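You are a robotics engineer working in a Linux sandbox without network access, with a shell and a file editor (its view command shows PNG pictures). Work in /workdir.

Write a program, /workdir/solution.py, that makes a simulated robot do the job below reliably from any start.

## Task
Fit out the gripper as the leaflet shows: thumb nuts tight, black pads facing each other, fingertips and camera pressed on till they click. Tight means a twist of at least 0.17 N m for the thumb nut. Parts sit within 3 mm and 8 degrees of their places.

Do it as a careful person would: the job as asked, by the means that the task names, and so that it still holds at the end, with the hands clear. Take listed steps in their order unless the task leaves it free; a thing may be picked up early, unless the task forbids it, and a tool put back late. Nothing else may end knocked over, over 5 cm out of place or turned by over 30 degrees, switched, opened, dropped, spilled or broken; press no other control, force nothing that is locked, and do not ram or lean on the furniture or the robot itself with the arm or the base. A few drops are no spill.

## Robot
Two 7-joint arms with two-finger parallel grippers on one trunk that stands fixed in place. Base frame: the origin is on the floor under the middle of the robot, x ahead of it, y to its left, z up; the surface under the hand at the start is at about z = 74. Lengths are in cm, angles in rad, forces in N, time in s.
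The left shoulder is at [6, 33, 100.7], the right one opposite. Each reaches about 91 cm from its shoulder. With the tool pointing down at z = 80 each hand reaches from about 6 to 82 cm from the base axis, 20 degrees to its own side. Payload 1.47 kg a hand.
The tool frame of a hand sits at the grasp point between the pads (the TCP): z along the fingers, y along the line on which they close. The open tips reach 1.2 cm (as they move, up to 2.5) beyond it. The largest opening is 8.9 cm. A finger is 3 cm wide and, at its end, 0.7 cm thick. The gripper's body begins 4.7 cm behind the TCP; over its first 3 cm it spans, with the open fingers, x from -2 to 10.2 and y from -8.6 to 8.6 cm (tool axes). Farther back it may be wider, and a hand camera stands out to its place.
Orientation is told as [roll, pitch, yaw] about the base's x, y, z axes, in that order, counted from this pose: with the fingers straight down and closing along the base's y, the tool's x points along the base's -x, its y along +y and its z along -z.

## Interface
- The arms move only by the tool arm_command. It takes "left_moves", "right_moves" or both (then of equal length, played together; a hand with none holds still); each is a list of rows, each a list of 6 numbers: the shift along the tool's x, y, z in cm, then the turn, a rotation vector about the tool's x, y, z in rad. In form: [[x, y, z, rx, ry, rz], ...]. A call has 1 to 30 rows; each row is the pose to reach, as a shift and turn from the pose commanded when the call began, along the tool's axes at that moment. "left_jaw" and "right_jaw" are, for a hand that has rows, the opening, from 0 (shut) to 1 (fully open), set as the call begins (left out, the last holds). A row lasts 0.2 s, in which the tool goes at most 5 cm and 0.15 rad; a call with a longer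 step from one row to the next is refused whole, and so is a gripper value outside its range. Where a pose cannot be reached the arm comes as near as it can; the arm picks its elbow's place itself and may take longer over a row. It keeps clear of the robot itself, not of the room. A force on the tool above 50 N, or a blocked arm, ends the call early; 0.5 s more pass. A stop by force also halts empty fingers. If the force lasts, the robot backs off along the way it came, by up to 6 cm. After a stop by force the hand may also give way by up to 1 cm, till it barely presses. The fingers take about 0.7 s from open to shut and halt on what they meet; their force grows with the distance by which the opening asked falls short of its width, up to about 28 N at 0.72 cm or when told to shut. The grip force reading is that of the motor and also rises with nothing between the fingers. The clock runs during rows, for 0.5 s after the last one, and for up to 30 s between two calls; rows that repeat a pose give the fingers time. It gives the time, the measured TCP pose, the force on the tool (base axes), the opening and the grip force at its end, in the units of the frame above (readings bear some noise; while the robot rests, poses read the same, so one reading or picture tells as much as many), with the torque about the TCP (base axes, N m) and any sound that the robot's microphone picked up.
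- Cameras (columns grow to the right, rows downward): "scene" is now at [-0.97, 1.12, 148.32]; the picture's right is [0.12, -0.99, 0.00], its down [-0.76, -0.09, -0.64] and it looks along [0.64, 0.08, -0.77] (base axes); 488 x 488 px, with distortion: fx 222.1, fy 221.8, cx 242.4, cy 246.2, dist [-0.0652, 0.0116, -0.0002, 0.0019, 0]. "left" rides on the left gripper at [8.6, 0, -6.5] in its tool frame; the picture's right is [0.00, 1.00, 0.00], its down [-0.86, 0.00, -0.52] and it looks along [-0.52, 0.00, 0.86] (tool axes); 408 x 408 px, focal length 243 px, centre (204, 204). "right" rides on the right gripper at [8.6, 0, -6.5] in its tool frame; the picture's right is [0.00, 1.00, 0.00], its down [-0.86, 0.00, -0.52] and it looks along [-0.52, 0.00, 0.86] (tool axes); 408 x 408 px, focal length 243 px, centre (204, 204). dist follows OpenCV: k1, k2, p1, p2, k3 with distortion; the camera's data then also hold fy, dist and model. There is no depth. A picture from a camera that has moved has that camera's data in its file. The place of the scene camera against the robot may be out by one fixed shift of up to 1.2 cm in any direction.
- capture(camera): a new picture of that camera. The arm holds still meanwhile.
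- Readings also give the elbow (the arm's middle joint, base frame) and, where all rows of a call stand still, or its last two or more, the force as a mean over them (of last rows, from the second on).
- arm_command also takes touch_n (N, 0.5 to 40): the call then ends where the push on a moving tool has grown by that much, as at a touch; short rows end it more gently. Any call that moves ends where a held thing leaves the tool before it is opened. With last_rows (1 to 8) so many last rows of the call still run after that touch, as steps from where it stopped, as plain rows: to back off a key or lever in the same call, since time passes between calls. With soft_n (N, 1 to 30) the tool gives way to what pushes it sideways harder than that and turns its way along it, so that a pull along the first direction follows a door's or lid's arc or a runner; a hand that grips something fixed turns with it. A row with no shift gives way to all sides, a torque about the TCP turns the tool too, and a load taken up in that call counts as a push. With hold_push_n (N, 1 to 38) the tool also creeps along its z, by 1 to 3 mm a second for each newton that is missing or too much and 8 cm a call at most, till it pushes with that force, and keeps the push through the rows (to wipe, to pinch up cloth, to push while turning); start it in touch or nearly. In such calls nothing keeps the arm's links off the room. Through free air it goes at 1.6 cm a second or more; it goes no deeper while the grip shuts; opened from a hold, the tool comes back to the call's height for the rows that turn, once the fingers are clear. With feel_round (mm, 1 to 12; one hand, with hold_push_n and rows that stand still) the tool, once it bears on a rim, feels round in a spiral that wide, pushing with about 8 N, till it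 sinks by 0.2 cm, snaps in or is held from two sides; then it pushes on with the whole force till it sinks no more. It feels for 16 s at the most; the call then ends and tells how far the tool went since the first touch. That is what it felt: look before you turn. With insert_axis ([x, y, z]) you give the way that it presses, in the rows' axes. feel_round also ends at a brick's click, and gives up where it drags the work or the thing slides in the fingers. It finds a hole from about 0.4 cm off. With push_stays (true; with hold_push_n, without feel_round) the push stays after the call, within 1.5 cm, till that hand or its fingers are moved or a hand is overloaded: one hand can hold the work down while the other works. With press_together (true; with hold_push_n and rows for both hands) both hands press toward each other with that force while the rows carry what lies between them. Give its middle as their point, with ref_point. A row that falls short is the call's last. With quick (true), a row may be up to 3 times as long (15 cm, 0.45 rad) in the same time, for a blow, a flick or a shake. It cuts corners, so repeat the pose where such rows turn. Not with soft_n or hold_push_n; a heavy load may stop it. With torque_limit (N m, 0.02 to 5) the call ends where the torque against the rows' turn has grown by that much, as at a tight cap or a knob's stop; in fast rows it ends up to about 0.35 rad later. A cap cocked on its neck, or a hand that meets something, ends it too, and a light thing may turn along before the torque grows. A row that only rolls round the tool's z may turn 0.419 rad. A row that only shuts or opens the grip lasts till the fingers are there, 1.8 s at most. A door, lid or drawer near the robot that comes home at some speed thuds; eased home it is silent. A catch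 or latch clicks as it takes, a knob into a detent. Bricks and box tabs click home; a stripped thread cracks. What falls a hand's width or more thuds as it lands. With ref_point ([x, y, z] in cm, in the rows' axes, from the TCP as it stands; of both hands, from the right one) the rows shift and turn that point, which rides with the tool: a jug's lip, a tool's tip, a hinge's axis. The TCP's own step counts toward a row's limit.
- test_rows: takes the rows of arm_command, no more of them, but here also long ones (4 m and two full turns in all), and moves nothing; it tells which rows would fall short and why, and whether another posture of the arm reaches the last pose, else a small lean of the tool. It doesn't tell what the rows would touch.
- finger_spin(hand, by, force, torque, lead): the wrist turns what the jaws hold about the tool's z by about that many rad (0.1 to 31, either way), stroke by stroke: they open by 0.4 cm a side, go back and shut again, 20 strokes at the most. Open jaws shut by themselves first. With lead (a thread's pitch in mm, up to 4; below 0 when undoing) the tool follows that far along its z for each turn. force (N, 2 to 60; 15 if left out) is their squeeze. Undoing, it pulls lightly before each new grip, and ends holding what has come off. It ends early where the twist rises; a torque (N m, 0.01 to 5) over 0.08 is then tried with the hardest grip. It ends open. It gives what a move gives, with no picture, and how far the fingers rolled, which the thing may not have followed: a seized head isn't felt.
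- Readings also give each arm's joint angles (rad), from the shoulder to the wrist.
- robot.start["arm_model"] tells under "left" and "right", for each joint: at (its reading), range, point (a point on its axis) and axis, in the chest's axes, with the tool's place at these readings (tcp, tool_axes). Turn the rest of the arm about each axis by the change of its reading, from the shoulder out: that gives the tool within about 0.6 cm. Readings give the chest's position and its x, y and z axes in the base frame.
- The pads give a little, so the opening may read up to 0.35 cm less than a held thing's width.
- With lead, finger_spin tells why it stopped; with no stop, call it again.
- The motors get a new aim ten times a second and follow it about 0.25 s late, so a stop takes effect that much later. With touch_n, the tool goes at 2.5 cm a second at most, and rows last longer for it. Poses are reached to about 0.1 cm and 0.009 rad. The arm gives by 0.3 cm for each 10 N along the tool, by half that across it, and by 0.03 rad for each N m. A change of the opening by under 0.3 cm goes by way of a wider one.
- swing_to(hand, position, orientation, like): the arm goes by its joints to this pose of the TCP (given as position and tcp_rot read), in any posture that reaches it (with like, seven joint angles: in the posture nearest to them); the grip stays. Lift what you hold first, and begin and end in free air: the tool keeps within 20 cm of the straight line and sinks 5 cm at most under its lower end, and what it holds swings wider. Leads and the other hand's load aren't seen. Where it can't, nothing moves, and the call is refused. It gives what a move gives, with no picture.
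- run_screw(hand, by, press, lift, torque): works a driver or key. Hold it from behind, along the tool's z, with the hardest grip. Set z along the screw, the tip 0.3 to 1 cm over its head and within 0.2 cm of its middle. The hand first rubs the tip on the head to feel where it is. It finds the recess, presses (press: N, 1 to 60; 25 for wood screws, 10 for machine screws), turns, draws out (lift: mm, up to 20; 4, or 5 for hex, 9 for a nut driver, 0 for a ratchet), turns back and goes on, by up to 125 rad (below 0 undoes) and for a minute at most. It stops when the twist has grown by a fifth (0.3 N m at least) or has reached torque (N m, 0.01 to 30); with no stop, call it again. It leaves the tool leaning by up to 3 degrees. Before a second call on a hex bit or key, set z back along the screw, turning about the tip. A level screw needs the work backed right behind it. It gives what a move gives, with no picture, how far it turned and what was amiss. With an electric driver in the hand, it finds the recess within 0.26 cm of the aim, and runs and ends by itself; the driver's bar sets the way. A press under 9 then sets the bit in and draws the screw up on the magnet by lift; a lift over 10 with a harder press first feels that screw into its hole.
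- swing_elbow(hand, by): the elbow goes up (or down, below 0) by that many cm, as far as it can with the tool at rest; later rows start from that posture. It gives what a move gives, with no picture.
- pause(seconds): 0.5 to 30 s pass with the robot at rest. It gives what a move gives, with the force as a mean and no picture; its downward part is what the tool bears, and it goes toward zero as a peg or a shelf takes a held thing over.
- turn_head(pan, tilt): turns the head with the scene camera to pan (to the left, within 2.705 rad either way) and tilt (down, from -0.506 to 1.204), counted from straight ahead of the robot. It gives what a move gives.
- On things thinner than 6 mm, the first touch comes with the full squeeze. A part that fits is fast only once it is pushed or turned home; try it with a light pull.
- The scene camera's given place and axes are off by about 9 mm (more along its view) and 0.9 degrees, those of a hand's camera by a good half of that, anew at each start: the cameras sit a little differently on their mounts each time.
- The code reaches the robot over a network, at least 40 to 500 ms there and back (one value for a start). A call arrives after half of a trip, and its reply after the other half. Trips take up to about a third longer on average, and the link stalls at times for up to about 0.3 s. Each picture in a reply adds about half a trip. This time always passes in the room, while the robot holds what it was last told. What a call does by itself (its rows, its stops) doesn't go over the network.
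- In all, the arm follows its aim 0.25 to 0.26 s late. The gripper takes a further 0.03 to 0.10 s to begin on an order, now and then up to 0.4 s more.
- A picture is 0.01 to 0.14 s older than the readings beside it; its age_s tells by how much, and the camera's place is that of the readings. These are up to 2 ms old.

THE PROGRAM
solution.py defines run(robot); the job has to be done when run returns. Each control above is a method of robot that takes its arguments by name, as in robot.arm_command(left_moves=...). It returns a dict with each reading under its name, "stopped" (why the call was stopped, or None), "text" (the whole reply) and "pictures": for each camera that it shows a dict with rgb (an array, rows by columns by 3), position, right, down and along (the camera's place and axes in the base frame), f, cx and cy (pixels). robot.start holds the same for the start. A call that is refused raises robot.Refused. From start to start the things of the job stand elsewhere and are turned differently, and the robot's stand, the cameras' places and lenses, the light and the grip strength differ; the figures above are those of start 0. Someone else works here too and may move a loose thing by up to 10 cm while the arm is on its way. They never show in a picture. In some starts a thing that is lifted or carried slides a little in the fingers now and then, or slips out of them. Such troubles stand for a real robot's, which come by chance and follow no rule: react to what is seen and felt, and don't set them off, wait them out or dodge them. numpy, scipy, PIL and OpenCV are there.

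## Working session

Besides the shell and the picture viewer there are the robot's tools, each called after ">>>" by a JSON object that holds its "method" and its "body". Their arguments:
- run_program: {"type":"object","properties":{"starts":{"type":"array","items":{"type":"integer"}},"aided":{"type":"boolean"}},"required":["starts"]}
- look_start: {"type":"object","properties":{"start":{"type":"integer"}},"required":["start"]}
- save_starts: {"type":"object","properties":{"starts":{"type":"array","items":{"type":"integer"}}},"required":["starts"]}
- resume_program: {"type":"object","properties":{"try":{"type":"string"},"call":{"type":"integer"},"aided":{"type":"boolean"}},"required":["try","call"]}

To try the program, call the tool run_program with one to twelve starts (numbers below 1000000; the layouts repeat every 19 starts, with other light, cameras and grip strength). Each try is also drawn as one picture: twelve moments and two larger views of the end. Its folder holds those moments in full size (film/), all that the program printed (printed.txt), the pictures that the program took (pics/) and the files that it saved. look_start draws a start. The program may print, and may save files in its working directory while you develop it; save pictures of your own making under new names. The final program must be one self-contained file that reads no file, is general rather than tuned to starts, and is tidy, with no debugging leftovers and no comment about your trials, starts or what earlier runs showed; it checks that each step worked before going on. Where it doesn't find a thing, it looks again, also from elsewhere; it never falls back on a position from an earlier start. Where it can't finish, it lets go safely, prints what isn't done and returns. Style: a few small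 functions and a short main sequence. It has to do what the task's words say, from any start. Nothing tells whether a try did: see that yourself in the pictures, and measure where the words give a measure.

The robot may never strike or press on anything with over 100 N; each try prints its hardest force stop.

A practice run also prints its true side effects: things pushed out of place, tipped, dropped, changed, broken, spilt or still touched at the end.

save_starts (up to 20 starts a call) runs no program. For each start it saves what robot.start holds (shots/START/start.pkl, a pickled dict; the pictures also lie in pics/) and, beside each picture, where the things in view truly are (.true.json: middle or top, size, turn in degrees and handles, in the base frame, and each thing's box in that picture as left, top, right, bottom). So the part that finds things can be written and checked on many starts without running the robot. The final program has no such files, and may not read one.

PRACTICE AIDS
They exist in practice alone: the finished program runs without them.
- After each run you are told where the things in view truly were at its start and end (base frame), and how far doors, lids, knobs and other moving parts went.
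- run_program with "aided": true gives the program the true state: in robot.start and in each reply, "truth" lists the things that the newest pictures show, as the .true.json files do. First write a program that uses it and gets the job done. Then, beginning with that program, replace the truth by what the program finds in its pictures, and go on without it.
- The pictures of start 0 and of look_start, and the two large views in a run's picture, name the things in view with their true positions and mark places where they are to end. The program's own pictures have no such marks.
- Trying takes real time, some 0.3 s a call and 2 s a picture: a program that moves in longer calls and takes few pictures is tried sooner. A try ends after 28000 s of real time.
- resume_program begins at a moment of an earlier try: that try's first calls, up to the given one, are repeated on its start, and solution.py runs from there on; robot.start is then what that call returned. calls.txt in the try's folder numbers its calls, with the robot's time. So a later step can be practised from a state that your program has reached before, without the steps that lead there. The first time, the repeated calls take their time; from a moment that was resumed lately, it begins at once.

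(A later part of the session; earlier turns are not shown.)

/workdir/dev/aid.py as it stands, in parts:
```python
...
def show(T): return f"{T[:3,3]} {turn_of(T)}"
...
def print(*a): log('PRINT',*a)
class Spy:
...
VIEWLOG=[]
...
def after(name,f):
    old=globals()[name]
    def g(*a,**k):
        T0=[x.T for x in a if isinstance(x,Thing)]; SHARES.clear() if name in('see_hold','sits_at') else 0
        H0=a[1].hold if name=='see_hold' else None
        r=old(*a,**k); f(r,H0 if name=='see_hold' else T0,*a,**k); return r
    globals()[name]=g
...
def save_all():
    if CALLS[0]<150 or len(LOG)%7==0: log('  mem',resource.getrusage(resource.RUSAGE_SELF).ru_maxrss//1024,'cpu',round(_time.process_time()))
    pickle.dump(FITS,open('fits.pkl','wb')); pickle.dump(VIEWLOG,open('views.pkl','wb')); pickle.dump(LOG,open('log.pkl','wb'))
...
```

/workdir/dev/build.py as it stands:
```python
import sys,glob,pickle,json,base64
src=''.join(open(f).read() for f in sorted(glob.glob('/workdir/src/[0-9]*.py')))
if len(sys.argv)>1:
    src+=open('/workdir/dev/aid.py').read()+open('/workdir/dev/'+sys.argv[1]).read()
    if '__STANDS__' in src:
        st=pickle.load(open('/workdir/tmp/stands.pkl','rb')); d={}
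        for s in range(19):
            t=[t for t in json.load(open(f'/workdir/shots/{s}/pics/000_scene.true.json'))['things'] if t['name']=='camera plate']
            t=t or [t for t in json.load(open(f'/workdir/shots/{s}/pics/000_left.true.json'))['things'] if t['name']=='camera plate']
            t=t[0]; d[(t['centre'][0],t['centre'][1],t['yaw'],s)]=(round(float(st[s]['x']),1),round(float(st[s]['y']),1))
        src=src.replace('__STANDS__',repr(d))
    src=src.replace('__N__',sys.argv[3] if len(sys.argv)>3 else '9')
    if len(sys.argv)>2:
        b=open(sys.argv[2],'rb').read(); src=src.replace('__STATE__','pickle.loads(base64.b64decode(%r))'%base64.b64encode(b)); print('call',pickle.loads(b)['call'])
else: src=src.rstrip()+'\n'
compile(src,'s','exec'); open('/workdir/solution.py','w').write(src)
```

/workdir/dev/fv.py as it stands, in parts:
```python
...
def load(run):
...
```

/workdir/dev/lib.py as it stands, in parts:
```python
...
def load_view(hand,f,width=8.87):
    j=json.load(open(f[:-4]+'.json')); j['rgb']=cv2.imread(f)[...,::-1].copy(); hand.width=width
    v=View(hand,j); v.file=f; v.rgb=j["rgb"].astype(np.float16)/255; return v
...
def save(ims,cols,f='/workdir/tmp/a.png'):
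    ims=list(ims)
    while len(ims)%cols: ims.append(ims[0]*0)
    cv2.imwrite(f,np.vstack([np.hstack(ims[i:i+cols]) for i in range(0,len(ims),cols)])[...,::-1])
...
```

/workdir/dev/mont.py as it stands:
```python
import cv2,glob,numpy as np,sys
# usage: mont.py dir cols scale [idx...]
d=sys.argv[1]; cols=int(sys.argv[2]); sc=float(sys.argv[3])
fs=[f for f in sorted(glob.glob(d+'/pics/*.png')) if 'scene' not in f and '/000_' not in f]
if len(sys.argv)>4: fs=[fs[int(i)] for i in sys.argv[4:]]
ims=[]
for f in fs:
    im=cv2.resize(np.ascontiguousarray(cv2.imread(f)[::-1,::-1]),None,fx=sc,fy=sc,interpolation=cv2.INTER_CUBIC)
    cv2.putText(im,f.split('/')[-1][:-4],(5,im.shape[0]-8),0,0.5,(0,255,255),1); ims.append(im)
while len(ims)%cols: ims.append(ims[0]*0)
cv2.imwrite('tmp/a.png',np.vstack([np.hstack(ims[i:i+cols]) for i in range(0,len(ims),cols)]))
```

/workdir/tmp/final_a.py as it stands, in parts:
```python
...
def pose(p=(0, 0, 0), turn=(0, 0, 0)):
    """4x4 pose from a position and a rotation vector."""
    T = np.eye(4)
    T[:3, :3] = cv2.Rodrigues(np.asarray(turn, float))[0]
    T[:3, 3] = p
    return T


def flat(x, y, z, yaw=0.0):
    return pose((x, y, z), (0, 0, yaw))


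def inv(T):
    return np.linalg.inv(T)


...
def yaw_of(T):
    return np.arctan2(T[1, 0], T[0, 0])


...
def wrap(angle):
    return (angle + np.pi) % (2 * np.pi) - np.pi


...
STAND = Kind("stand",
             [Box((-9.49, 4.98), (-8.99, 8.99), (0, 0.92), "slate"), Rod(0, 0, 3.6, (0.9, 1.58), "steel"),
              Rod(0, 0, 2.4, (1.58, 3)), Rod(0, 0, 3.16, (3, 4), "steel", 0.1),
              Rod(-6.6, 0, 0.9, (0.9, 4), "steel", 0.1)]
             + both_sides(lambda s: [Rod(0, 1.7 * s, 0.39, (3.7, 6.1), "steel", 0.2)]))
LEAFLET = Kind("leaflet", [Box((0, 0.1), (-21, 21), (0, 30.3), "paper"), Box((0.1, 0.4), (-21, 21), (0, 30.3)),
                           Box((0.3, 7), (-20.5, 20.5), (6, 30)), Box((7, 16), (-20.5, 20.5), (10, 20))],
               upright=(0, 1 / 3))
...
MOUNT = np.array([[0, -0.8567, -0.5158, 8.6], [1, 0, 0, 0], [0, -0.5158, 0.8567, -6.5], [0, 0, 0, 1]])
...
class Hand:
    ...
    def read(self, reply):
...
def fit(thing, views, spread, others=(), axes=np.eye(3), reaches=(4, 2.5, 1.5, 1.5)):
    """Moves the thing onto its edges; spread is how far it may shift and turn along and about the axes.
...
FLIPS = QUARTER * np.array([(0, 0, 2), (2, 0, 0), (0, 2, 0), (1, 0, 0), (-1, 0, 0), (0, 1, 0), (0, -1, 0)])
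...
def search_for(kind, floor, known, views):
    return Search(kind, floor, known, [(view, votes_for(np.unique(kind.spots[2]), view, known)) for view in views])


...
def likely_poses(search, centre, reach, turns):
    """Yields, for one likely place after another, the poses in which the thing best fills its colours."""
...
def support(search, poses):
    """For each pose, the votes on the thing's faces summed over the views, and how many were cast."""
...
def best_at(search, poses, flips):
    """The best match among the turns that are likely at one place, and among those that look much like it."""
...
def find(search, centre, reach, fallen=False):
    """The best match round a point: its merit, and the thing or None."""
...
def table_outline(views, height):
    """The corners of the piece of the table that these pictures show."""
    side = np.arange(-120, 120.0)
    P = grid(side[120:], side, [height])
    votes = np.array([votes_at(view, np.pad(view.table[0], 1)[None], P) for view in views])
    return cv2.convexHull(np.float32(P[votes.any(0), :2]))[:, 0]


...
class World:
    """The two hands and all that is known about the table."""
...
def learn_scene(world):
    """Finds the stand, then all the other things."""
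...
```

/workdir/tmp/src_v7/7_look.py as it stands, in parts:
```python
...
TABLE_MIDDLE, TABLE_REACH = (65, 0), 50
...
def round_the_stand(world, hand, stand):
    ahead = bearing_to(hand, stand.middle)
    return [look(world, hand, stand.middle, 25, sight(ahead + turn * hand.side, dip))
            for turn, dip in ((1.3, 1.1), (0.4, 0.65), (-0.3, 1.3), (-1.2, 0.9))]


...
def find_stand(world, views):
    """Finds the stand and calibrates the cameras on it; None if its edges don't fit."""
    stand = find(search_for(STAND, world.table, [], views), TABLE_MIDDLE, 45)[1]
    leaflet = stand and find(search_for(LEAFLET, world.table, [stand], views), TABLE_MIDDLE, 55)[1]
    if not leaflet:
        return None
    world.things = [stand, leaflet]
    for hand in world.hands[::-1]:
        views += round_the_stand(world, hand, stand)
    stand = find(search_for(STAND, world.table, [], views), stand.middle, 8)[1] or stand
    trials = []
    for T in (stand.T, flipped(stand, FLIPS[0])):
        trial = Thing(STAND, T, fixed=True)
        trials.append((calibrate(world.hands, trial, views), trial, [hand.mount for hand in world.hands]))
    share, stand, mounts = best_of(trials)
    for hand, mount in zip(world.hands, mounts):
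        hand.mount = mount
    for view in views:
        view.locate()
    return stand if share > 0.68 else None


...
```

```bash
cd /workdir; python3 - <<'EOF'
p='src/7_look.py'; s=open(p).read()
old=s[s.index('    stand = find(search_for(STAND, world.table, [], views), TABLE_MIDDLE, 45)[1]'):s.index('    trials = []')]
new='''    leaflet = find(search_for(LEAFLET, world.table, [], views), TABLE_MIDDLE, 55)[1]
    stand = leaflet and find(search_for(STAND, world.table, [leaflet], views), TABLE_MIDDLE, 45)[1]
    if not stand:
        return None
    world.things = [stand, leaflet]
    for hand in world.hands[::-1]:
        views += round_the_stand(world, hand, stand)
    stand = find(search_for(STAND, world.table, [leaflet], views), stand.middle, 8)[1] or stand
'''
s=s.replace(old,new)
s=s.replace('''    """Finds the stand and calibrates the cameras on it; None if its edges don't fit."""
''','''    """Finds the stand and calibrates the cameras on it; None if its edges don't fit.

    The leaflet is found first, since its paper has much the colour of steel.
    """
''')
open(p,'w').write(s)
EOF
sed -n '/^def find_stand/,/^def learn/p' src/7_look.py; cat dev/e4.py; sed -n 78,110p dev/aid.py | cut -c1-260
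```

```text
def find_stand(world, views):
    """Finds the stand and calibrates the cameras on it; None if its edges don't fit.

    The leaflet is found first, since its paper has much the colour of steel.
    """
    leaflet = find(search_for(LEAFLET, world.table, [], views), TABLE_MIDDLE, 55)[1]
    stand = leaflet and find(search_for(STAND, world.table, [leaflet], views), TABLE_MIDDLE, 45)[1]
    if not stand:
        return None
    world.things = [stand, leaflet]
    for hand in world.hands[::-1]:
        views += round_the_stand(world, hand, stand)
    stand = find(search_for(STAND, world.table, [leaflet], views), stand.middle, 8)[1] or stand
    trials = []
    for T in (stand.T, flipped(stand, FLIPS[0])):
        trial = Thing(STAND, T, fixed=True)
        trials.append((calibrate(world.hands, trial, views), trial, [hand.mount for hand in world.hands]))
    share, stand, mounts = best_of(trials)
    for hand, mount in zip(world.hands, mounts):
        hand.mount = mount
    for view in views:
        view.locate()
    return stand if share > 0.68 else None


def learn_scene(world):
STANDS=__STANDS__
def run(robot):
    robot=Spy(robot); LOUD[0]=False; w=World(robot); truth=robot.start['truth']
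    body=[t for t in truth if t['name']=='camera plate'][0]['centre']
    key=min(STANDS,key=lambda k:np.linalg.norm(np.array(k[:2])-body[:2])+.05*abs(k[2]-[t for t in truth if t['name']=='camera plate'][0]['yaw']))
    sx,sy=STANDS[key]; pass
    stand=Thing(STAND,flat(sx,sy,74),True)
    w.things=[stand,Thing(LEAFLET,pose((81,sy,74),(0,.524,0)),True),Thing(WALL,flat(0,sy-60,74),True)]+[x for x in map(from_truth,truth) if x]
    t=_time.time(); views=survey(w,stand); print('survey',_time.time()-t,robot.start['time'],w.busy.reply['time'])
    print('cal',calibrate(w.hands,stand,views,w.things),show(stand.T))
    w.table=stand.T[2,3]
    for t in w.things[3:]:
        T0=t.T; q=fit(t,views,[.5,.5,.5,.2,.2,.2] if t.kind is PLATE else [.5,.5,.02,.001,.001,.1],w.things); pass
    pickle.dump((truth,TRUTH),open('truth.pkl','wb'))
    w.busy.send([w.busy.aim]); dump(w,'survey')
    if spread is SEATED: log('     seat',keep('seat',thing,views,others),f'q={r:.2f}',show(thing.T))
after('fit',_fit)
def lie(t): return f'{t.middle.round(1)} rest {t.kind.nearest_rest(t.T)[0]} z{t.T[:3,2].round(2)} x{t.T[:3,0].round(2)}'
after('find',lambda r,T0,s,*a,**k: log('  find',s.kind.name,len(s.evidence),f'fl {s.floor:.1f} {r[0]:.2f}',r[1] and keep('find',r[1],[e[0] for e in s.evidence],s.known)+' '+lie(r[1])))
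after('refit',lambda r,T0,s,T: log('   refit',keep('refit',r[1],[e[0] for e in s.evidence],s.known),f'{r[0]:.2f}',delta(T,r[1].T)))
after('calibrate',lambda r,T0,h,st,v: log('  cal',f'{r:.2f}',show(st.T)))
after('see_hold',lambda r,H0,w,h: log('   hold',keep('hold',h.held,[r[0]],w.things),'q',SHARES[0],max(SHARES),'moved',delta(inv(H0),inv(h.hold)),'w',h.width))
after('sits_at',lambda r,T0,w,h,t,goal: log('  seated' if r else '  PRINT not at its seat',show(goal)))
after('insert',lambda r,T0,w,p,*a: log('  inserted',delta(r,p.hand.at@inv(p.hand.hold))))
after('tighten',lambda r,T0,*a: log('  tight',r))
before('grip',lambda w,p: log(' pick',p.thing.kind.name,describe(p)))
before('shift',lambda w,t,s: print('shift',t.kind.name))
before('push',lambda w,s: print('push',s.hand.name,show(s.start),'z',s.start[:3,2],'by',s.shift))
before('let_go',lambda h,o: log('  let go F',h.force,'w',h.width))
import resource
def save_all():
    if CALLS[0]<150 or len(LOG)%7==0: log('  mem',resource.getrusage(resource.RUSAGE_SELF).ru_maxrss//1024,'cpu',round(_time.process_time()))
    pickle.dump(FITS,open('fits.pkl','wb')); pickle.dump(VIEWLOG,open('views.pkl','wb')); pickle.dump(LOG,open('log.pkl','wb'))
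def checkpoint(w,*a):
    h=w.busy or w.hands[0]; h.send([h.aim]); dump(w,CALLS[0]); log('== state',len(w.fitted),*[x.name for x in a if isinstance(x,Kind)]); save_all()
for _n in ('fit_part','clear_the_way'): before(_n,checkpoint)
before('find_lost',lambda w: checkpoint(w) if w.lost else 0)
WORLD=[None]; SAID=set()
before('persist',lambda w,*a: WORLD.__setitem__(0,w))
def _truth(v):
    w=WORLD[0]; tr=LOG[-1][2].get('truth')
    if not w or not tr: return
    for t in tr:
        k=KINDS.get(t['name'])
        if k is None or not k.grips and k is not REST: continue
        mids=[apply(h.at@inv(h.hold),k.middle) for h in w.hands if h.held and h.held.kind is k]+[x.middle for x in w.things if x.kind is k]
        d=min([np.linalg.norm(m-t['centre']) for m in mids]+[99]); key=(t['name'],tuple(np.round(t['centre'])))
        if d>.4 and key not in SAID: SAID.add(key); log('  TRUTH',t['name'],t['centre'],'yaw',t['yaw'],'tilt',t['tilt'],f'off {d:.1f}')
```

```bash
cd /workdir; cat > dev/x5.py <<'EOF'
def run(robot):
    robot=Spy(robot); w=World(robot); truth=robot.start['truth']; cal=[]; mer=[]
    after('calibrate',lambda r,*a:cal.append(round(float(r),2)))
    after('locate',lambda r,*a:mer.append(round(float(r[0]),2)))
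    try: learn_scene(w)
    except (Stuck,Trouble) as e: _print('STUCK',e)
    worst=(0,'')
    for t in map(from_truth,truth):
        if t:
            c=min([x for x in w.things if x.kind is t.kind],key=lambda x:np.linalg.norm(x.middle-t.middle),default=None)
            d=(np.linalg.norm((c.middle-t.middle)[:2])+np.abs(wrap(len(t.kind.twins)*(yaw_of(c.T)-yaw_of(t.T))))/len(t.kind.twins)) if c else 99
            worst=max(worst,(round(float(d),2),t.kind.name))
    _print('cal',cal,'merits',mer,'worst',worst,'pics',len(VIEWLOG),'hand',robot.start['left_position']); save_all()
EOF
python3 dev/build.py x5.py
```

```text
(no output)
```

>>> {"method": "run_program", "body": {"starts": [97,211,217,223,230,236,242,203,205,208], "aided": true}}

```text
start 97: the program ran to its end; ended at 123 s after 76 calls; force stops 0; side effects: none; picture: runs/038_start97/film.png
truly, at the start (base frame, cm): camera plate middle [72.0, -6.5, 75.5], turned 176.0 degrees; gripper body middle [75.1, 34.7, 78.1], turned 96.0 degrees; gripper finger middle [57.4, 3.2, 77.6], turned 178.0 degrees; gripper finger middle [60.9, -20.0, 77.6], turned 108.0 degrees; thumb nut middle [57.3, 12.5, 74.7], turned -123.0 degrees; fingertip middle [51.4, -2.9, 75.4], turned -170.0 degrees; thumb nut middle [76.2, -15.7, 74.7], turned 12.0 degrees; fingertip middle [76.4, -29.5, 75.4], turned -118.0 degrees; wrist camera middle [44.6, -7.0, 75.4], turned -96.0 degrees
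truly, at the end (base frame, cm): camera plate middle [72.0, -6.5, 75.5], turned 176.0 degrees; gripper body middle [75.1, 34.7, 78.1], turned 96.0 degrees; gripper finger middle [57.4, 3.2, 77.6], turned 178.0 degrees; gripper finger middle [60.9, -20.0, 77.6], turned 108.0 degrees; thumb nut middle [57.3, 12.5, 74.7], turned -123.0 degrees; fingertip middle [51.4, -2.9, 75.4], turned -170.0 degrees; thumb nut middle [76.2, -15.7, 74.7], turned 12.0 degrees; fingertip middle [76.4, -29.5, 75.4], turned -118.0 degrees; wrist camera middle [44.6, -7.0, 75.4], turned -96.0 degrees; plate rest middle [63.8, 23.5, 74.7], turned -90.0 degrees; gripper leaflet middle [92.5, 0.4, 87.3], turned -98.0 degrees
cal [0.84, 0.65] merits [1.48, 1.4, 1.31, 1.41, 1.45, 1.26, 1.21, 1.49, 1.42, 1.4, 1.49] worst (0.15, 'thumb nut') pics 15 hand [36.27, 14.76, 110.09]

start 211: the program ran to its end; ended at 164 s after 85 calls; force stops 0; side effects: none; picture: runs/038_start211/film.png
truly, at the start (base frame, cm): camera plate middle [72.0, -6.5, 75.5], turned 176.0 degrees; gripper body middle [75.1, 34.7, 78.1], turned 96.0 degrees; gripper finger middle [57.4, 3.2, 77.6], turned 178.0 degrees; gripper finger middle [60.9, -20.0, 77.6], turned 108.0 degrees; thumb nut middle [57.3, 12.5, 74.7], turned -123.0 degrees; fingertip middle [51.4, -2.9, 75.4], turned -170.0 degrees; thumb nut middle [76.2, -15.7, 74.7], turned 12.0 degrees; fingertip middle [76.4, -29.5, 75.4], turned -118.0 degrees; wrist camera middle [44.6, -7.0, 75.4], turned -96.0 degrees; plate rest middle [63.8, 23.5, 74.7], turned -90.0 degrees
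truly, at the end (base frame, cm): camera plate middle [72.0, -6.5, 75.5], turned 176.0 degrees; gripper body middle [75.1, 34.7, 78.1], turned 96.0 degrees; gripper finger middle [57.4, 3.2, 77.6], turned 178.0 degrees; gripper finger middle [60.9, -20.0, 77.6], turned 108.0 degrees; thumb nut middle [57.3, 12.5, 74.7], turned -123.0 degrees; fingertip middle [51.4, -2.9, 75.4], turned -170.0 degrees; thumb nut middle [76.2, -15.7, 74.7], turned 12.0 degrees; fingertip middle [76.4, -29.5, 75.4], turned -118.0 degrees; wrist camera middle [44.6, -7.0, 75.4], turned -96.0 degrees
cal [0.8, 0.62] merits [1.04, 1.07, 1.36, 1.28, 1.4, 1.47, 1.17, 1.19, 1.45, 1.41, 1.37, 1.47] worst (0.15, 'thumb nut') pics 18 hand [44.18, 13.74, 104.6]

start 217: the program ran to its end; ended at 151 s after 92 calls; force stops 0; side effects: none; picture: runs/038_start217/film.png
truly, at the start (base frame, cm): camera plate middle [54.0, 22.6, 75.8], turned -115.0 degrees; gripper body middle [76.6, 22.0, 78.1], turned 71.0 degrees; gripper finger middle [64.7, -16.8, 77.6], turned -49.0 degrees; gripper finger middle [68.3, -34.3, 77.6], turned -118.0 degrees; thumb nut middle [65.5, -8.7, 74.7], turned 41.0 degrees; fingertip middle [61.3, -42.0, 75.4], turned 106.0 degrees; thumb nut middle [57.4, 13.1, 74.7], turned -115.0 degrees; fingertip middle [57.8, -15.2, 75.4], turned -52.0 degrees; wrist camera middle [59.7, -4.4, 75.4], turned 51.0 degrees; plate rest middle [60.7, 21.7, 74.7], turned -78.0 degrees
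truly, at the end (base frame, cm): camera plate middle [54.0, 22.6, 75.8], turned -115.0 degrees; gripper body middle [76.6, 22.0, 78.1], turned 71.0 degrees; gripper finger middle [64.7, -16.8, 77.6], turned -49.0 degrees; gripper finger middle [68.3, -34.3, 77.6], turned -118.0 degrees; thumb nut middle [65.5, -8.7, 74.7], turned 41.0 degrees; fingertip middle [61.3, -42.0, 75.4], turned 106.0 degrees; thumb nut middle [57.4, 13.1, 74.7], turned -115.0 degrees; fingertip middle [57.8, -15.2, 75.4], turned -52.0 degrees; wrist camera middle [59.7, -4.4, 75.4], turned 51.0 degrees; plate rest middle [60.7, 21.7, 74.7], turned -78.0 degrees; gripper leaflet middle [96.1, 4.2, 87.3], turned -89.0 degrees
cal [0.87, 0.69] merits [1.4, 1.39, 1.38, 1.23, 1.48, 1.25, 1.04, 1.14, 1.43, 1.43, 1.4, 1.32] worst (0.2, 'thumb nut') pics 18 hand [48.68, 24.87, 100.51]

start 223: the program ran to its end; ended at 115 s after 79 calls; force stops 0; side effects: none; picture: runs/038_start223/film.png
truly, at the start (base frame, cm): camera plate middle [68.0, 26.7, 76.1], turned -104.0 degrees; gripper body middle [80.7, 24.7, 78.1], turned -100.0 degrees; gripper finger middle [70.3, -22.0, 77.6], turned 152.0 degrees; gripper finger middle [69.2, -11.2, 77.6], turned -102.0 degrees; thumb nut middle [50.7, 13.4, 74.7], turned 80.0 degrees; fingertip middle [61.1, -5.6, 75.4], turned 121.0 degrees; thumb nut middle [53.1, 5.6, 74.7], turned -113.0 degrees; fingertip middle [78.8, -3.6, 75.4], turned 23.0 degrees; wrist camera middle [45.7, -20.1, 75.4], turned 12.0 degrees; plate rest middle [64.5, 29.7, 74.7], turned -119.0 degrees
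truly, at the end (base frame, cm): camera plate middle [68.0, 26.7, 76.1], turned -104.0 degrees; gripper body middle [80.7, 24.7, 78.1], turned -100.0 degrees; gripper finger middle [70.3, -22.0, 77.6], turned 152.0 degrees; gripper finger middle [69.2, -11.2, 77.6], turned -102.0 degrees; thumb nut middle [50.7, 13.4, 74.7], turned 80.0 degrees; fingertip middle [61.1, -5.6, 75.4], turned 121.0 degrees; thumb nut middle [53.1, 5.6, 74.7], turned -113.0 degrees; fingertip middle [78.8, -3.6, 75.4], turned 23.0 degrees; wrist camera middle [45.7, -20.1, 75.4], turned 12.0 degrees; plate rest middle [64.5, 29.7, 74.7], turned -119.0 degrees; gripper leaflet middle [96.5, 4.1, 87.3], turned -91.0 degrees
cal [0.88, 0.7] merits [1.23, 1.38, 1.35, 1.16, 1.33, 1.34, 1.27, 1.48, 1.52, 1.51, 1.33] worst (0.13, 'camera plate') pics 15 hand [41.62, 20.28, 105.59]

start 230: the program ran to its end; ended at 129 s after 73 calls; force stops 0; side effects: none; picture: runs/038_start230/film.png
truly, at the start (base frame, cm): camera plate middle [72.0, -6.5, 75.5], turned 176.0 degrees; gripper body middle [75.1, 34.7, 78.1], turned 96.0 degrees; gripper finger middle [57.4, 3.2, 77.6], turned 178.0 degrees; gripper finger middle [60.9, -20.0, 77.6], turned 108.0 degrees; thumb nut middle [57.3, 12.5, 74.7], turned -123.0 degrees; fingertip middle [51.4, -2.9, 75.4], turned -170.0 degrees; thumb nut middle [76.2, -15.7, 74.7], turned 12.0 degrees; fingertip middle [76.4, -29.5, 75.4], turned -118.0 degrees; wrist camera middle [44.6, -7.0, 75.4], turned -96.0 degrees; plate rest middle [63.8, 23.5, 74.7], turned -90.0 degrees
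truly, at the end (base frame, cm): camera plate middle [72.0, -6.5, 75.5], turned 176.0 degrees; gripper body middle [75.1, 34.7, 78.1], turned 96.0 degrees; gripper finger middle [57.4, 3.2, 77.6], turned 178.0 degrees; gripper finger middle [60.9, -20.0, 77.6], turned 108.0 degrees; thumb nut middle [57.3, 12.5, 74.7], turned -123.0 degrees; fingertip middle [51.4, -2.9, 75.4], turned -170.0 degrees; thumb nut middle [76.2, -15.7, 74.7], turned 12.0 degrees; fingertip middle [76.4, -29.5, 75.4], turned -118.0 degrees; wrist camera middle [44.6, -7.0, 75.4], turned -96.0 degrees; plate rest middle [63.8, 23.5, 74.7], turned -90.0 degrees; gripper leaflet middle [92.5, 0.4, 87.3], turned -98.0 degrees
cal [0.81, 0.64] merits [1.49, 1.35, 1.3, 1.41, 1.35, 1.21, 1.18, 1.38, 1.44, 1.36, 1.46] worst (0.13, 'thumb nut') pics 15 hand [36.75, 13.52, 108.87]

start 236: the program ran to its end; ended at 489 s after 173 calls; force stops 0; side effects: none; picture: runs/038_start236/film.png
truly, at the start (base frame, cm): camera plate middle [54.0, 22.6, 75.8], turned -115.0 degrees; gripper body middle [76.6, 22.0, 78.1], turned 71.0 degrees; gripper finger middle [64.7, -16.8, 77.6], turned -49.0 degrees; gripper finger middle [68.3, -34.3, 77.6], turned -118.0 degrees; thumb nut middle [65.5, -8.7, 74.7], turned 41.0 degrees; fingertip middle [61.3, -42.0, 75.4], turned 106.0 degrees; thumb nut middle [57.4, 13.1, 74.7], turned -115.0 degrees; fingertip middle [57.8, -15.2, 75.4], turned -52.0 degrees; wrist camera middle [59.7, -4.4, 75.4], turned 51.0 degrees; plate rest middle [60.7, 21.7, 74.7], turned -78.0 degrees
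truly, at the end (base frame, cm): camera plate middle [54.0, 22.6, 75.8], turned -115.0 degrees; gripper body middle [76.6, 22.0, 78.1], turned 71.0 degrees; gripper finger middle [64.7, -16.8, 77.6], turned -49.0 degrees; gripper finger middle [68.3, -34.3, 77.6], turned -118.0 degrees; thumb nut middle [65.5, -8.7, 74.7], turned 41.0 degrees; fingertip middle [61.3, -42.0, 75.4], turned 106.0 degrees; thumb nut middle [57.4, 13.1, 74.7], turned -115.0 degrees; fingertip middle [57.8, -15.2, 75.4], turned -52.0 degrees; wrist camera middle [59.7, -4.4, 75.4], turned 51.0 degrees; plate rest middle [60.7, 21.7, 74.7], turned -78.0 degrees; gripper leaflet middle [96.1, 4.2, 87.3], turned -89.0 degrees
cal [0.88, 0.67] merits [1.22, 1.39, 1.36, 1.25, 1.54, 1.13, 1.36, 1.44, 1.46, 1.39, 0.8, 0.72, 0.73, 0.69, 0.69, 0.69, 0.49, 0.7, 1.27, 1.39] worst (0.11, 'plate rest') pics 36 hand [36.49, 14.18, 109.5]

start 242: the program ran to its end; ended at 209 s after 112 calls; force stops 0; side effects: none; picture: runs/038_start242/film.png
truly, at the start (base frame, cm): camera plate middle [68.0, 26.7, 76.1], turned -104.0 degrees; gripper body middle [80.7, 24.7, 78.1], turned -100.0 degrees; gripper finger middle [70.3, -22.0, 77.6], turned 152.0 degrees; gripper finger middle [69.2, -11.2, 77.6], turned -102.0 degrees; thumb nut middle [50.7, 13.4, 74.7], turned 80.0 degrees; fingertip middle [61.1, -5.6, 75.4], turned 121.0 degrees; thumb nut middle [53.1, 5.6, 74.7], turned -113.0 degrees; fingertip middle [78.8, -3.6, 75.4], turned 23.0 degrees; wrist camera middle [45.7, -20.1, 75.4], turned 12.0 degrees
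truly, at the end (base frame, cm): camera plate middle [68.0, 26.7, 76.1], turned -104.0 degrees; gripper body middle [80.7, 24.7, 78.1], turned -100.0 degrees; gripper finger middle [70.3, -22.0, 77.6], turned 152.0 degrees; gripper finger middle [69.2, -11.2, 77.6], turned -102.0 degrees; thumb nut middle [50.7, 13.4, 74.7], turned 80.0 degrees; fingertip middle [61.1, -5.6, 75.4], turned 121.0 degrees; thumb nut middle [53.1, 5.6, 74.7], turned -113.0 degrees; fingertip middle [78.8, -3.6, 75.4], turned 23.0 degrees; wrist camera middle [45.7, -20.1, 75.4], turned 12.0 degrees; gripper leaflet middle [96.5, 4.1, 87.3], turned -91.0 degrees; plate rest middle [64.5, 29.7, 74.7], turned -119.0 degrees
cal [0.84, 0.66] merits [0.84, 0.76, 1.27, 1.34, 1.22, 1.09, 1.1, 1.41, 1.25, 1.03, 1.16, 1.43, 1.47, 1.4, 1.34] worst (0.14, 'thumb nut') pics 24 hand [36.96, 12.9, 108.38]

start 203: the program ran to its end; ended at 198 s after 98 calls; force stops 0; side effects: none; picture: runs/038_start203/film.png
truly, at the start (base frame, cm): camera plate middle [48.7, 24.2, 74.8], turned 164.0 degrees; gripper body middle [62.4, 41.8, 78.1], turned -155.0 degrees; gripper finger middle [59.7, -2.3, 77.6], turned -163.0 degrees; gripper finger middle [45.9, -4.5, 77.6], turned 87.0 degrees; thumb nut middle [43.4, 12.3, 74.7], turned 180.0 degrees; fingertip middle [74.5, -22.6, 75.4], turned 37.0 degrees; thumb nut middle [58.7, -17.5, 74.7], turned 97.0 degrees; fingertip middle [54.7, 2.9, 75.4], turned 99.0 degrees; wrist camera middle [68.8, -11.7, 75.4], turned -37.0 degrees; plate rest middle [60.7, 27.8, 74.7], turned -130.0 degrees
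truly, at the end (base frame, cm): camera plate middle [48.7, 24.2, 74.8], turned 164.0 degrees; gripper body middle [62.4, 41.8, 78.1], turned -155.0 degrees; gripper finger middle [59.7, -2.3, 77.6], turned -163.0 degrees; gripper finger middle [45.9, -4.5, 77.6], turned 87.0 degrees; thumb nut middle [43.4, 12.3, 74.7], turned 180.0 degrees; fingertip middle [74.5, -22.6, 75.4], turned 37.0 degrees; thumb nut middle [58.7, -17.5, 74.7], turned 97.0 degrees; fingertip middle [54.7, 2.9, 75.4], turned 99.0 degrees; wrist camera middle [68.8, -11.7, 75.4], turned -37.0 degrees; plate rest middle [60.7, 27.8, 74.7], turned -130.0 degrees; gripper leaflet middle [84.2, 15.0, 87.3], turned -84.0 degrees
cal [0.84, 0.67] merits [1.39, 1.3, 1.27, 1.44, 1.46, 1.2, 1.02, 1.11, 1.39, 1.37, 1.38, 1.46] worst (0.14, 'thumb nut') pics 18 hand [39.55, 24.05, 104.73]

start 205: the program ran to its end; ended at 107 s after 78 calls; force stops 0; side effects: none; picture: runs/038_start205/film.png
truly, at the start (base frame, cm): camera plate middle [59.9, 32.8, 75.6], turned 177.0 degrees; gripper body middle [73.2, 29.5, 78.1], turned 104.0 degrees; gripper finger middle [56.4, -18.4, 77.6], turned 171.0 degrees; gripper finger middle [57.9, -28.9, 77.6], turned -132.0 degrees; thumb nut middle [68.0, -6.6, 74.7], turned 121.0 degrees; fingertip middle [55.8, 11.8, 75.4], turned -95.0 degrees; thumb nut middle [67.3, -1.6, 74.7], turned 150.0 degrees; fingertip middle [55.8, 17.3, 75.4], turned -99.0 degrees; wrist camera middle [60.8, -8.2, 75.4], turned 77.0 degrees; plate rest middle [60.4, 26.8, 74.7], turned -82.0 degrees
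truly, at the end (base frame, cm): camera plate middle [59.9, 32.8, 75.6], turned 177.0 degrees; gripper body middle [73.2, 29.5, 78.1], turned 104.0 degrees; gripper finger middle [56.4, -18.4, 77.6], turned 171.0 degrees; gripper finger middle [57.9, -28.9, 77.6], turned -132.0 degrees; thumb nut middle [68.0, -6.6, 74.7], turned 121.0 degrees; fingertip middle [55.8, 11.8, 75.4], turned -95.0 degrees; thumb nut middle [67.3, -1.6, 74.7], turned 150.0 degrees; fingertip middle [55.8, 17.3, 75.4], turned -99.0 degrees; wrist camera middle [60.8, -8.2, 75.4], turned 77.0 degrees; plate rest middle [60.4, 26.8, 74.7], turned -82.0 degrees; gripper leaflet middle [89.3, 3.8, 87.3], turned -91.0 degrees
cal [0.83, 0.66] merits [1.41, 1.4, 1.23, 1.37, 1.43, 1.19, 1.2, 1.44, 1.4, 1.44, 1.38] worst (0.15, 'thumb nut') pics 15 hand [40.28, 22.76, 109.69]

start 208: the program ran to its end; ended at 161 s after 85 calls; force stops 0; side effects: none; picture: runs/038_start208/film.png
truly, at the start (base frame, cm): camera plate middle [52.0, 4.4, 75.3], turned -97.0 degrees; gripper body middle [65.2, 32.9, 78.1], turned -4.0 degrees; gripper finger middle [93.5, -22.8, 77.6], turned 20.0 degrees; gripper finger middle [60.1, -23.1, 77.6], turned 127.0 degrees; thumb nut middle [69.3, 13.3, 74.7], turned 101.0 degrees; fingertip middle [44.0, 14.8, 75.4], turned -84.0 degrees; thumb nut middle [66.5, -11.4, 74.7], turned 128.0 degrees; fingertip middle [50.2, -5.8, 75.4], turned 66.0 degrees; wrist camera middle [73.3, -14.7, 75.4], turned -80.0 degrees; plate rest middle [58.8, 18.5, 74.7], turned -90.0 degrees
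truly, at the end (base frame, cm): camera plate middle [52.0, 4.4, 75.3], turned -97.0 degrees; gripper body middle [65.2, 32.9, 78.1], turned -4.0 degrees; gripper finger middle [93.5, -22.8, 77.6], turned 20.0 degrees; gripper finger middle [60.1, -23.1, 77.6], turned 127.0 degrees; thumb nut middle [69.3, 13.3, 74.7], turned 101.0 degrees; fingertip middle [44.0, 14.8, 75.4], turned -84.0 degrees; thumb nut middle [66.5, -11.4, 74.7], turned 128.0 degrees; fingertip middle [50.2, -5.8, 75.4], turned 66.0 degrees; wrist camera middle [73.3, -14.7, 75.4], turned -80.0 degrees; gripper leaflet middle [89.7, 3.1, 87.3], turned -87.0 degrees; plate rest middle [58.8, 18.5, 74.7], turned -90.0 degrees
cal [0.82, 0.64] merits [1.42, 1.32, 1.31, 1.38, 1.45, 1.29, 1.16, 1.43, 1.45, 1.45, 0.94, 0.95] worst (0.15, 'thumb nut') pics 18 hand [42.78, 17.65, 107.95]
```

```bash
cd /workdir; grep -E "find|mem" runs/038_start236/log.txt | cut -c1-150 | tail -28; grep -E "find gripper finger" runs/038_start208/log.txt | cut -c1-150; cat dev/fv.py
```

```text
  96  170   find gripper finger 20 fl 74.1 0.73 #15 [107.8 -41.2  77.7] rest 0 z[0. 0. 1.] x[-0.  1. -0.]
 110  218   find gripper finger 23 fl 74.1 0.69 #16 [110.3 -40.7  75.2] rest 2 z[1.   0.01 0.  ] x[ 0.01 -1.   -0.  ]
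 110  218   find gripper finger 23 fl 75.0 0.00 None
 110  218   find gripper finger 23 fl 78.8 0.00 None
 110  218   find gripper finger 23 fl 85.5 0.64 #17 [ 89.4 -14.8  86. ] rest 4 z[ 0.73 -0.26 -0.63] x[ 0.6  -0.21  0.77]
 110  218   find gripper finger 23 fl 87.1 0.54 #18 [ 84.3 -16.3  87.6] rest 4 z[ 0.42 -0.65 -0.63] x[ 0.35 -0.53  0.77]
 110  218   find gripper finger 23 fl 91.6 0.32 #19 [62.8  1.8 92.1] rest 4 z[-0.29  0.72 -0.63] x[-0.24  0.59  0.77]
 121  272   find gripper finger 26 fl 74.1 0.69 #20 [110.3 -40.7  75.2] rest 2 z[1.   0.01 0.  ] x[ 0.01 -1.   -0.  ]
 121  272   find gripper finger 26 fl 75.0 0.00 None
 121  272   find gripper finger 26 fl 78.8 0.00 None
 121  272   find gripper finger 26 fl 85.5 0.64 #21 [ 89.4 -14.8  86. ] rest 4 z[ 0.73 -0.26 -0.63] x[ 0.6  -0.21  0.77]
 121  272   find gripper finger 26 fl 87.1 0.54 #22 [ 84.3 -16.3  87.6] rest 4 z[ 0.42 -0.65 -0.63] x[ 0.35 -0.53  0.77]
 121  272   find gripper finger 26 fl 91.6 0.32 #23 [62.8  1.8 92.1] rest 4 z[-0.29  0.72 -0.63] x[-0.24  0.59  0.77]
 136  329   find gripper finger 29 fl 74.1 0.69 #24 [110.3 -40.7  75.2] rest 2 z[1.   0.01 0.  ] x[ 0.01 -1.   -0.  ]
 136  329   find gripper finger 29 fl 75.0 0.00 None
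 136  329   find gripper finger 29 fl 78.8 0.00 None
 136  329   find gripper finger 29 fl 85.5 0.00 None
 136  329   find gripper finger 29 fl 87.1 0.69 #25 [ 82.7 -10.   92. ] rest 0 z[-0.38  0.5   0.78] x[ 0.73 -0.37  0.58]
 136  329   find gripper finger 29 fl 91.6 0.34 #26 [62.6  1.5 92.1] rest 4 z[-0.21  0.74 -0.63] x[-0.17  0.61  0.77]
 147  382   find gripper finger 32 fl 74.1 0.49 #27 [ 89.9 -13.2  75.1] rest 1 z[-0.04 -1.   -0.  ] x[ 1.   -0.04 -0.  ]
 147  382   find gripper finger 32 fl 74.1 0.70 #28 [107.8 -43.2  77.7] rest 0 z[ 0. -0.  1.] x[ 0.01 -1.   -0.  ]
 147  382   find gripper finger 32 fl 75.0 0.00 None
 147  382   find gripper finger 32 fl 78.8 0.00 None
 147  382   find gripper finger 32 fl 85.5 0.00 None
 147  382   find gripper finger 32 fl 87.1 0.00 None
 147  382   find gripper finger 32 fl 91.6 0.31 #29 [62.4  1.5 92.2] rest 4 z[-0.15  0.76 -0.63] x[-0.12  0.62  0.77]
 159  436   find gripper finger 35 fl 74.1 1.27 #30 [ 64.8 -16.8  77.7] rest 0 z[0. 0. 1.] x[-0.66  0.75 -0.  ]
 173  488   find gripper finger 38 fl 74.1 1.39 #31 [ 64.8 -16.8  77.7] rest 0 z[0. 0. 1.] x[-0.66  0.75  0.  ]
  72  105   find gripper finger 17 fl 74.0 1.45 #12 [ 60.  -23.1  77.7] rest 0 z[0. 0. 1.] x[ 0.61 -0.79  0.  ]
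  72  105   find gripper finger 17 fl 74.0 0.94 #13 [ 93.5 -22.8  77.7] rest 0 z[-0.  0.  1.] x[-0.94 -0.34 -0.  ]
  85  160   find gripper finger 20 fl 74.0 0.95 #14 [ 93.6 -22.7  77.6] rest 0 z[-0.  0.  1.] x[-0.94 -0.34 -0.  ]
# fv.py run fit-ids... : draw the logged fits
from lib import *
def load(run):
    run=glob.glob(f'/workdir/runs/{run}')[0]; F=pickle.load(open(run+'/fits.pkl','rb')); V=pickle.load(open(run+'/views.pkl','rb'))
    files=sorted((f for f in glob.glob(run+'/pics/*.png') if '/000_' not in f),key=lambda f:int(os.path.basename(f).split('_')[0])); R=FakeRobot(0)
    st=sorted(glob.glob(run+'/state_*.pkl')); H={n:Hand(R,n) for n in('left','right')}
    if st:
        for h,s in zip(H.values(),pickle.load(open(st[0],'rb'))['hands']): h.mount,h.offsets,h.table_tint=s['mount'],s['offsets'],s['tint']
    def view(i,camera=None,tool=None):
        v=load_view(H[V[i]['hand']],files[i],V[i]['width']); v.index=i
        if camera is not None: v.camera,v.tool=camera,tool; v.eye,v.inward=camera[:3,3],inv(camera)
        return v
    def get(k):
        f=F[k]; return Thing(KINDS[f['kind']],f['T']),[view(*x) for x in f['views'] if x[0]>=0],[Thing(KINDS[n],T) for n,T in f['others']]
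    return F,V,view,get
if __name__=='__main__':
    ims=[]; z=int(os.environ.get('Z',2))
    for a in sys.argv[1:]:
        if '_' in a: F,V,view,get=load(a); continue
        t,vs,o=get(int(a))
        for v in vs[-int(os.environ.get('N',1)):]: ims.append(draw(v,[t],z,400,o))
    save(ims,min(4,len(ims)))
```

```bash
cd /workdir; grep -E "find" runs/038_start236/log.txt | cut -c1-150 | sed -n 3,20p; python3 dev/mont.py runs/038_start236 5 0.7 0 1 2 3 4 5 6 7 8 9 10 11 12 13 14
```

```text
  83  122   find stand 17 fl 74.0 0.99 #2 [69.7  1.8 77. ] rest 0 z[0. 0. 1.] x[ 1. -0. -0.]
  83  122   find leaflet 17 fl 74.1 1.22 #3 [101.6   4.3  83.4] rest 0 z[0.5  0.01 0.87] x[ 0.87  0.01 -0.5 ]
  83  122   find gripper body 17 fl 74.1 1.39 #4 [76.6 22.  78.2] rest 0 z[ 0. -0.  1.] x[ 0.95 -0.32 -0.  ]
  83  122   find camera plate 17 fl 74.1 1.36 #5 [54.1 22.6 75.9] rest 0 z[-0.15 -0.03  0.99] x[ 0.89 -0.44  0.13]
  83  122   find plate rest 17 fl 74.1 1.25 #6 [60.7 21.8 74.7] rest 0 z[ 0. -0.  1.] x[ 0.98  0.2  -0.  ]
  83  122   find wrist camera 17 fl 74.1 1.54 #7 [59.7 -4.4 75.4] rest 0 z[ 0. -0.  1.] x[ 0.78 -0.62 -0.  ]
  83  122   find fingertip 17 fl 74.1 1.13 #8 [ 57.7 -15.2  75.4] rest 0 z[0. 0. 1.] x[-0.62  0.78 -0.  ]
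  83  122   find fingertip 17 fl 74.1 1.36 #9 [ 61.3 -42.   75.4] rest 0 z[-0.  0.  1.] x[ 0.26 -0.97  0.  ]
  83  122   find thumb nut 17 fl 74.1 1.44 #10 [57.4 13.1 74.7] rest 0 z[-0.  0.  1.] x[ 0.98 -0.21  0.  ]
  83  122   find thumb nut 17 fl 74.1 1.46 #11 [65.5 -8.7 74.7] rest 0 z[-0.  0.  1.] x[-0.87 -0.49 -0.  ]
  83  122   find gripper finger 17 fl 74.1 1.39 #12 [ 68.3 -34.4  77.7] rest 0 z[0. 0. 1.] x[ 0.46  0.89 -0.  ]
  83  122   find gripper finger 17 fl 74.1 0.80 #13 [108.  -41.3  77.7] rest 0 z[0. 0. 1.] x[-0.01  1.   -0.  ]
  96  170   find gripper finger 20 fl 74.1 0.72 #14 [107.9 -41.6  77.6] rest 0 z[0. 0. 1.] x[-0.01  1.   -0.  ]
  96  170   find gripper finger 20 fl 74.1 0.73 #15 [107.8 -41.2  77.7] rest 0 z[0. 0. 1.] x[-0.  1. -0.]
 110  218   find gripper finger 23 fl 74.1 0.69 #16 [110.3 -40.7  75.2] rest 2 z[1.   0.01 0.  ] x[ 0.01 -1.   -0.  ]
 110  218   find gripper finger 23 fl 75.0 0.00 None
 110  218   find gripper finger 23 fl 78.8 0.00 None
 110  218   find gripper finger 23 fl 85.5 0.64 #17 [ 89.4 -14.8  86. ] rest 4 z[ 0.73 -0.26 -0.63] x[ 0.6  -0.21  0.77]
```

View /workdir/tmp/a.png

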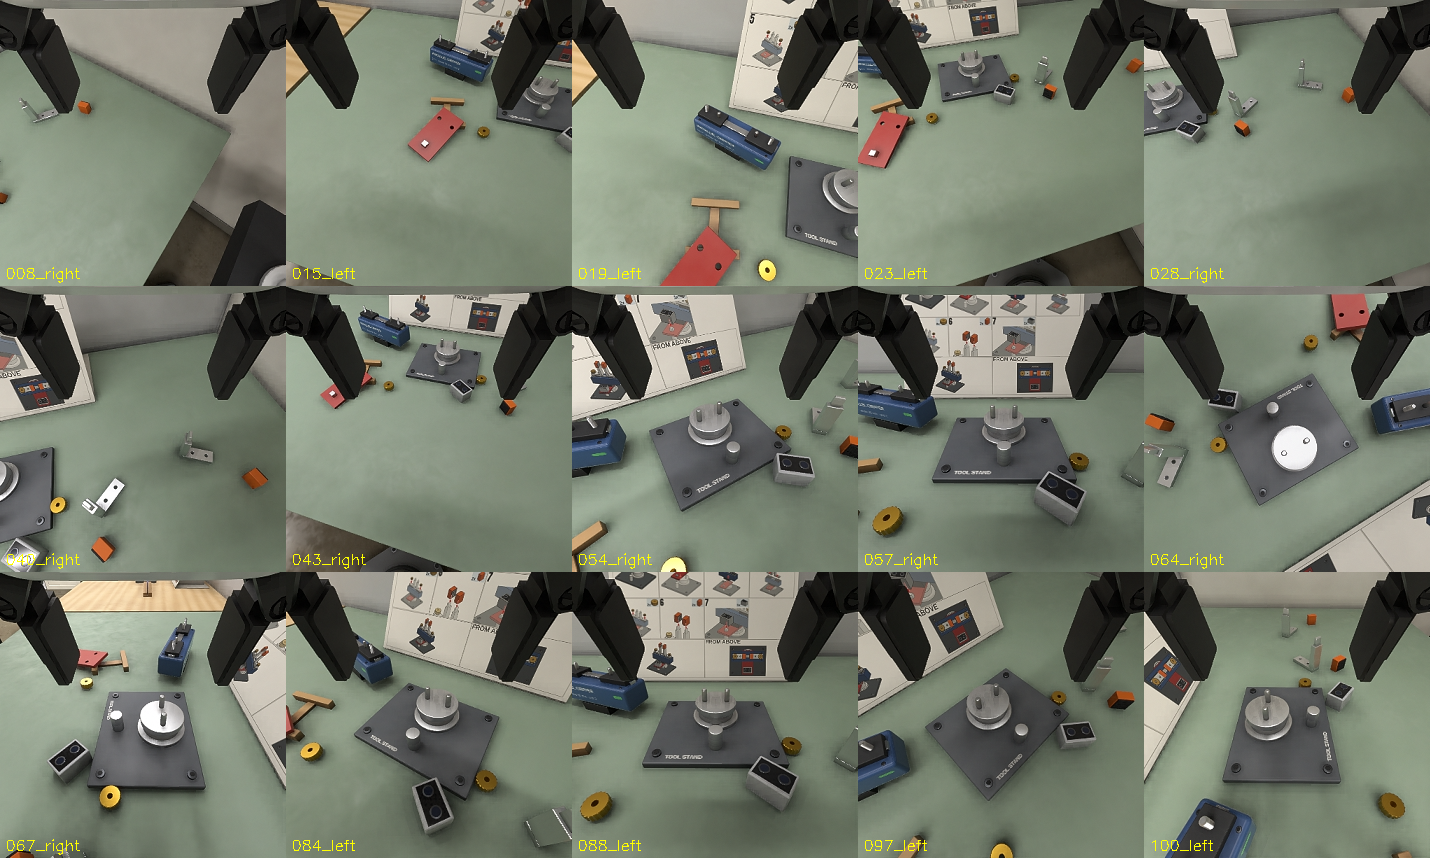

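```bash
cd /workdir/dev; cat > t34.py <<'EOF'
from fv import *
def setup(run,k):
    F,V,view,get=load(run); t,vs,o=get(k); d=glob.glob(f'/workdir/runs/{run}')[0]
    H={v.hand.name:v.hand for v in vs}; first=[load_view(H[n],f'{d}/pics/000_{n}.png') for n in('left','right')]
    for v in first:
        u=[x for x in vs if x.hand is v.hand][0]; v.tool=pose(u.tool[:3,3]-(u.given@inv(MOUNT))[:3,3])@v.given@inv(MOUNT); v.camera=v.tool@inv(u.tool)@u.camera; v.eye,v.inward=v.camera[:3,3],inv(v.camera)
    return t,first+vs,o
if __name__=='__main__':
    t,views,o=setup(sys.argv[1],int(sys.argv[2])); table=o[0].T[2,3]
    search=search_for(t.kind,table,o,views); print(table_outline(views,table).tolist())
    kind=t.kind; yaws=np.radians(np.arange(0,360,15)); turns=np.array([flat(0,0,0,y)@kind.rests[0] for y in yaws])
    for poses in itertools.islice(likely_poses(search,TABLE_MIDDLE,50,turns),12):
        m,x=best_at(search,poses,FLIPS[:0]); print(poses[0][:3,3],f'{m:.2f}',support(search,poses)[0].max().round(2),x and show(x.T), x and support(search,x.T[None]).T)
    ims=[]
    for v,votes in search.evidence:
        x=np.float32(votes[0,1:-1,1:-1]); ims.append(np.ascontiguousarray((np.dstack([x]*3)*127+128).astype(np.uint8)[::-1,::-1]))
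    save([cv2.resize(i,None,fx=.6,fy=.6) for i in ims],6)
EOF
python3 t34.py 038_start236 13
```

```text
[[105.0, 59.0], [104.0, 60.0], [54.0, 60.0], [52.0, 59.0], [28.0, 44.0], [28.0, -40.0], [32.0, -46.0], [55.0, -56.0], [59.0, -57.0], [63.0, -57.0], [93.0, -56.0], [105.0, -53.0]]
[ 65.515 -18.     74.052] 1.26 7.81 [ 64.763 -16.799  74.046] [-0.    -0.     2.287] [[ 8.324 13.07 ]]
[89.515 -2.5   74.052] 0.43 0.28 [89.43  -5.301 74.04 ] [-0.    -0.     0.426] [[0. 0.]]
[89.515 -0.5   74.052] 0.46 0.12 [89.16   0.158 74.07 ] [-0.     0.     0.418] [[0.101 0.101]]
[ 98.015 -16.     74.052] 0.65 0.34 [ 96.917 -15.641  74.048] [0.    0.    3.127] [[0.113 0.113]]
[89.515  3.5   74.052] 0.21 0.1 [87.528  3.418 73.958] [ 0.    -0.    -1.564] [[0. 0.]]
[ 94.015 -16.     74.052] 0.61 0.2 [ 94.996 -15.649  74.053] [ 0.     0.    -3.138] [[0.046 0.046]]
[89.515 -7.5   74.052] 0.50 0.18 [87.663 -7.785 74.06 ] [0.    0.    1.675] [[0.067 0.067]]
[102.015 -16.     74.052] 0.49 0.11 [ 99.089 -15.601  74.184] [-0.    -0.     3.099] [[0.044 0.044]]
[23.015 29.5   74.052] 0.00 0.02 None None
[90.015  5.    74.052] 0.00 0.03 None None
[ 90.015 -14.     74.052] 0.00 0.05 None None
[ 89.515 -11.5    74.052] 0.00 0.0 None None
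```

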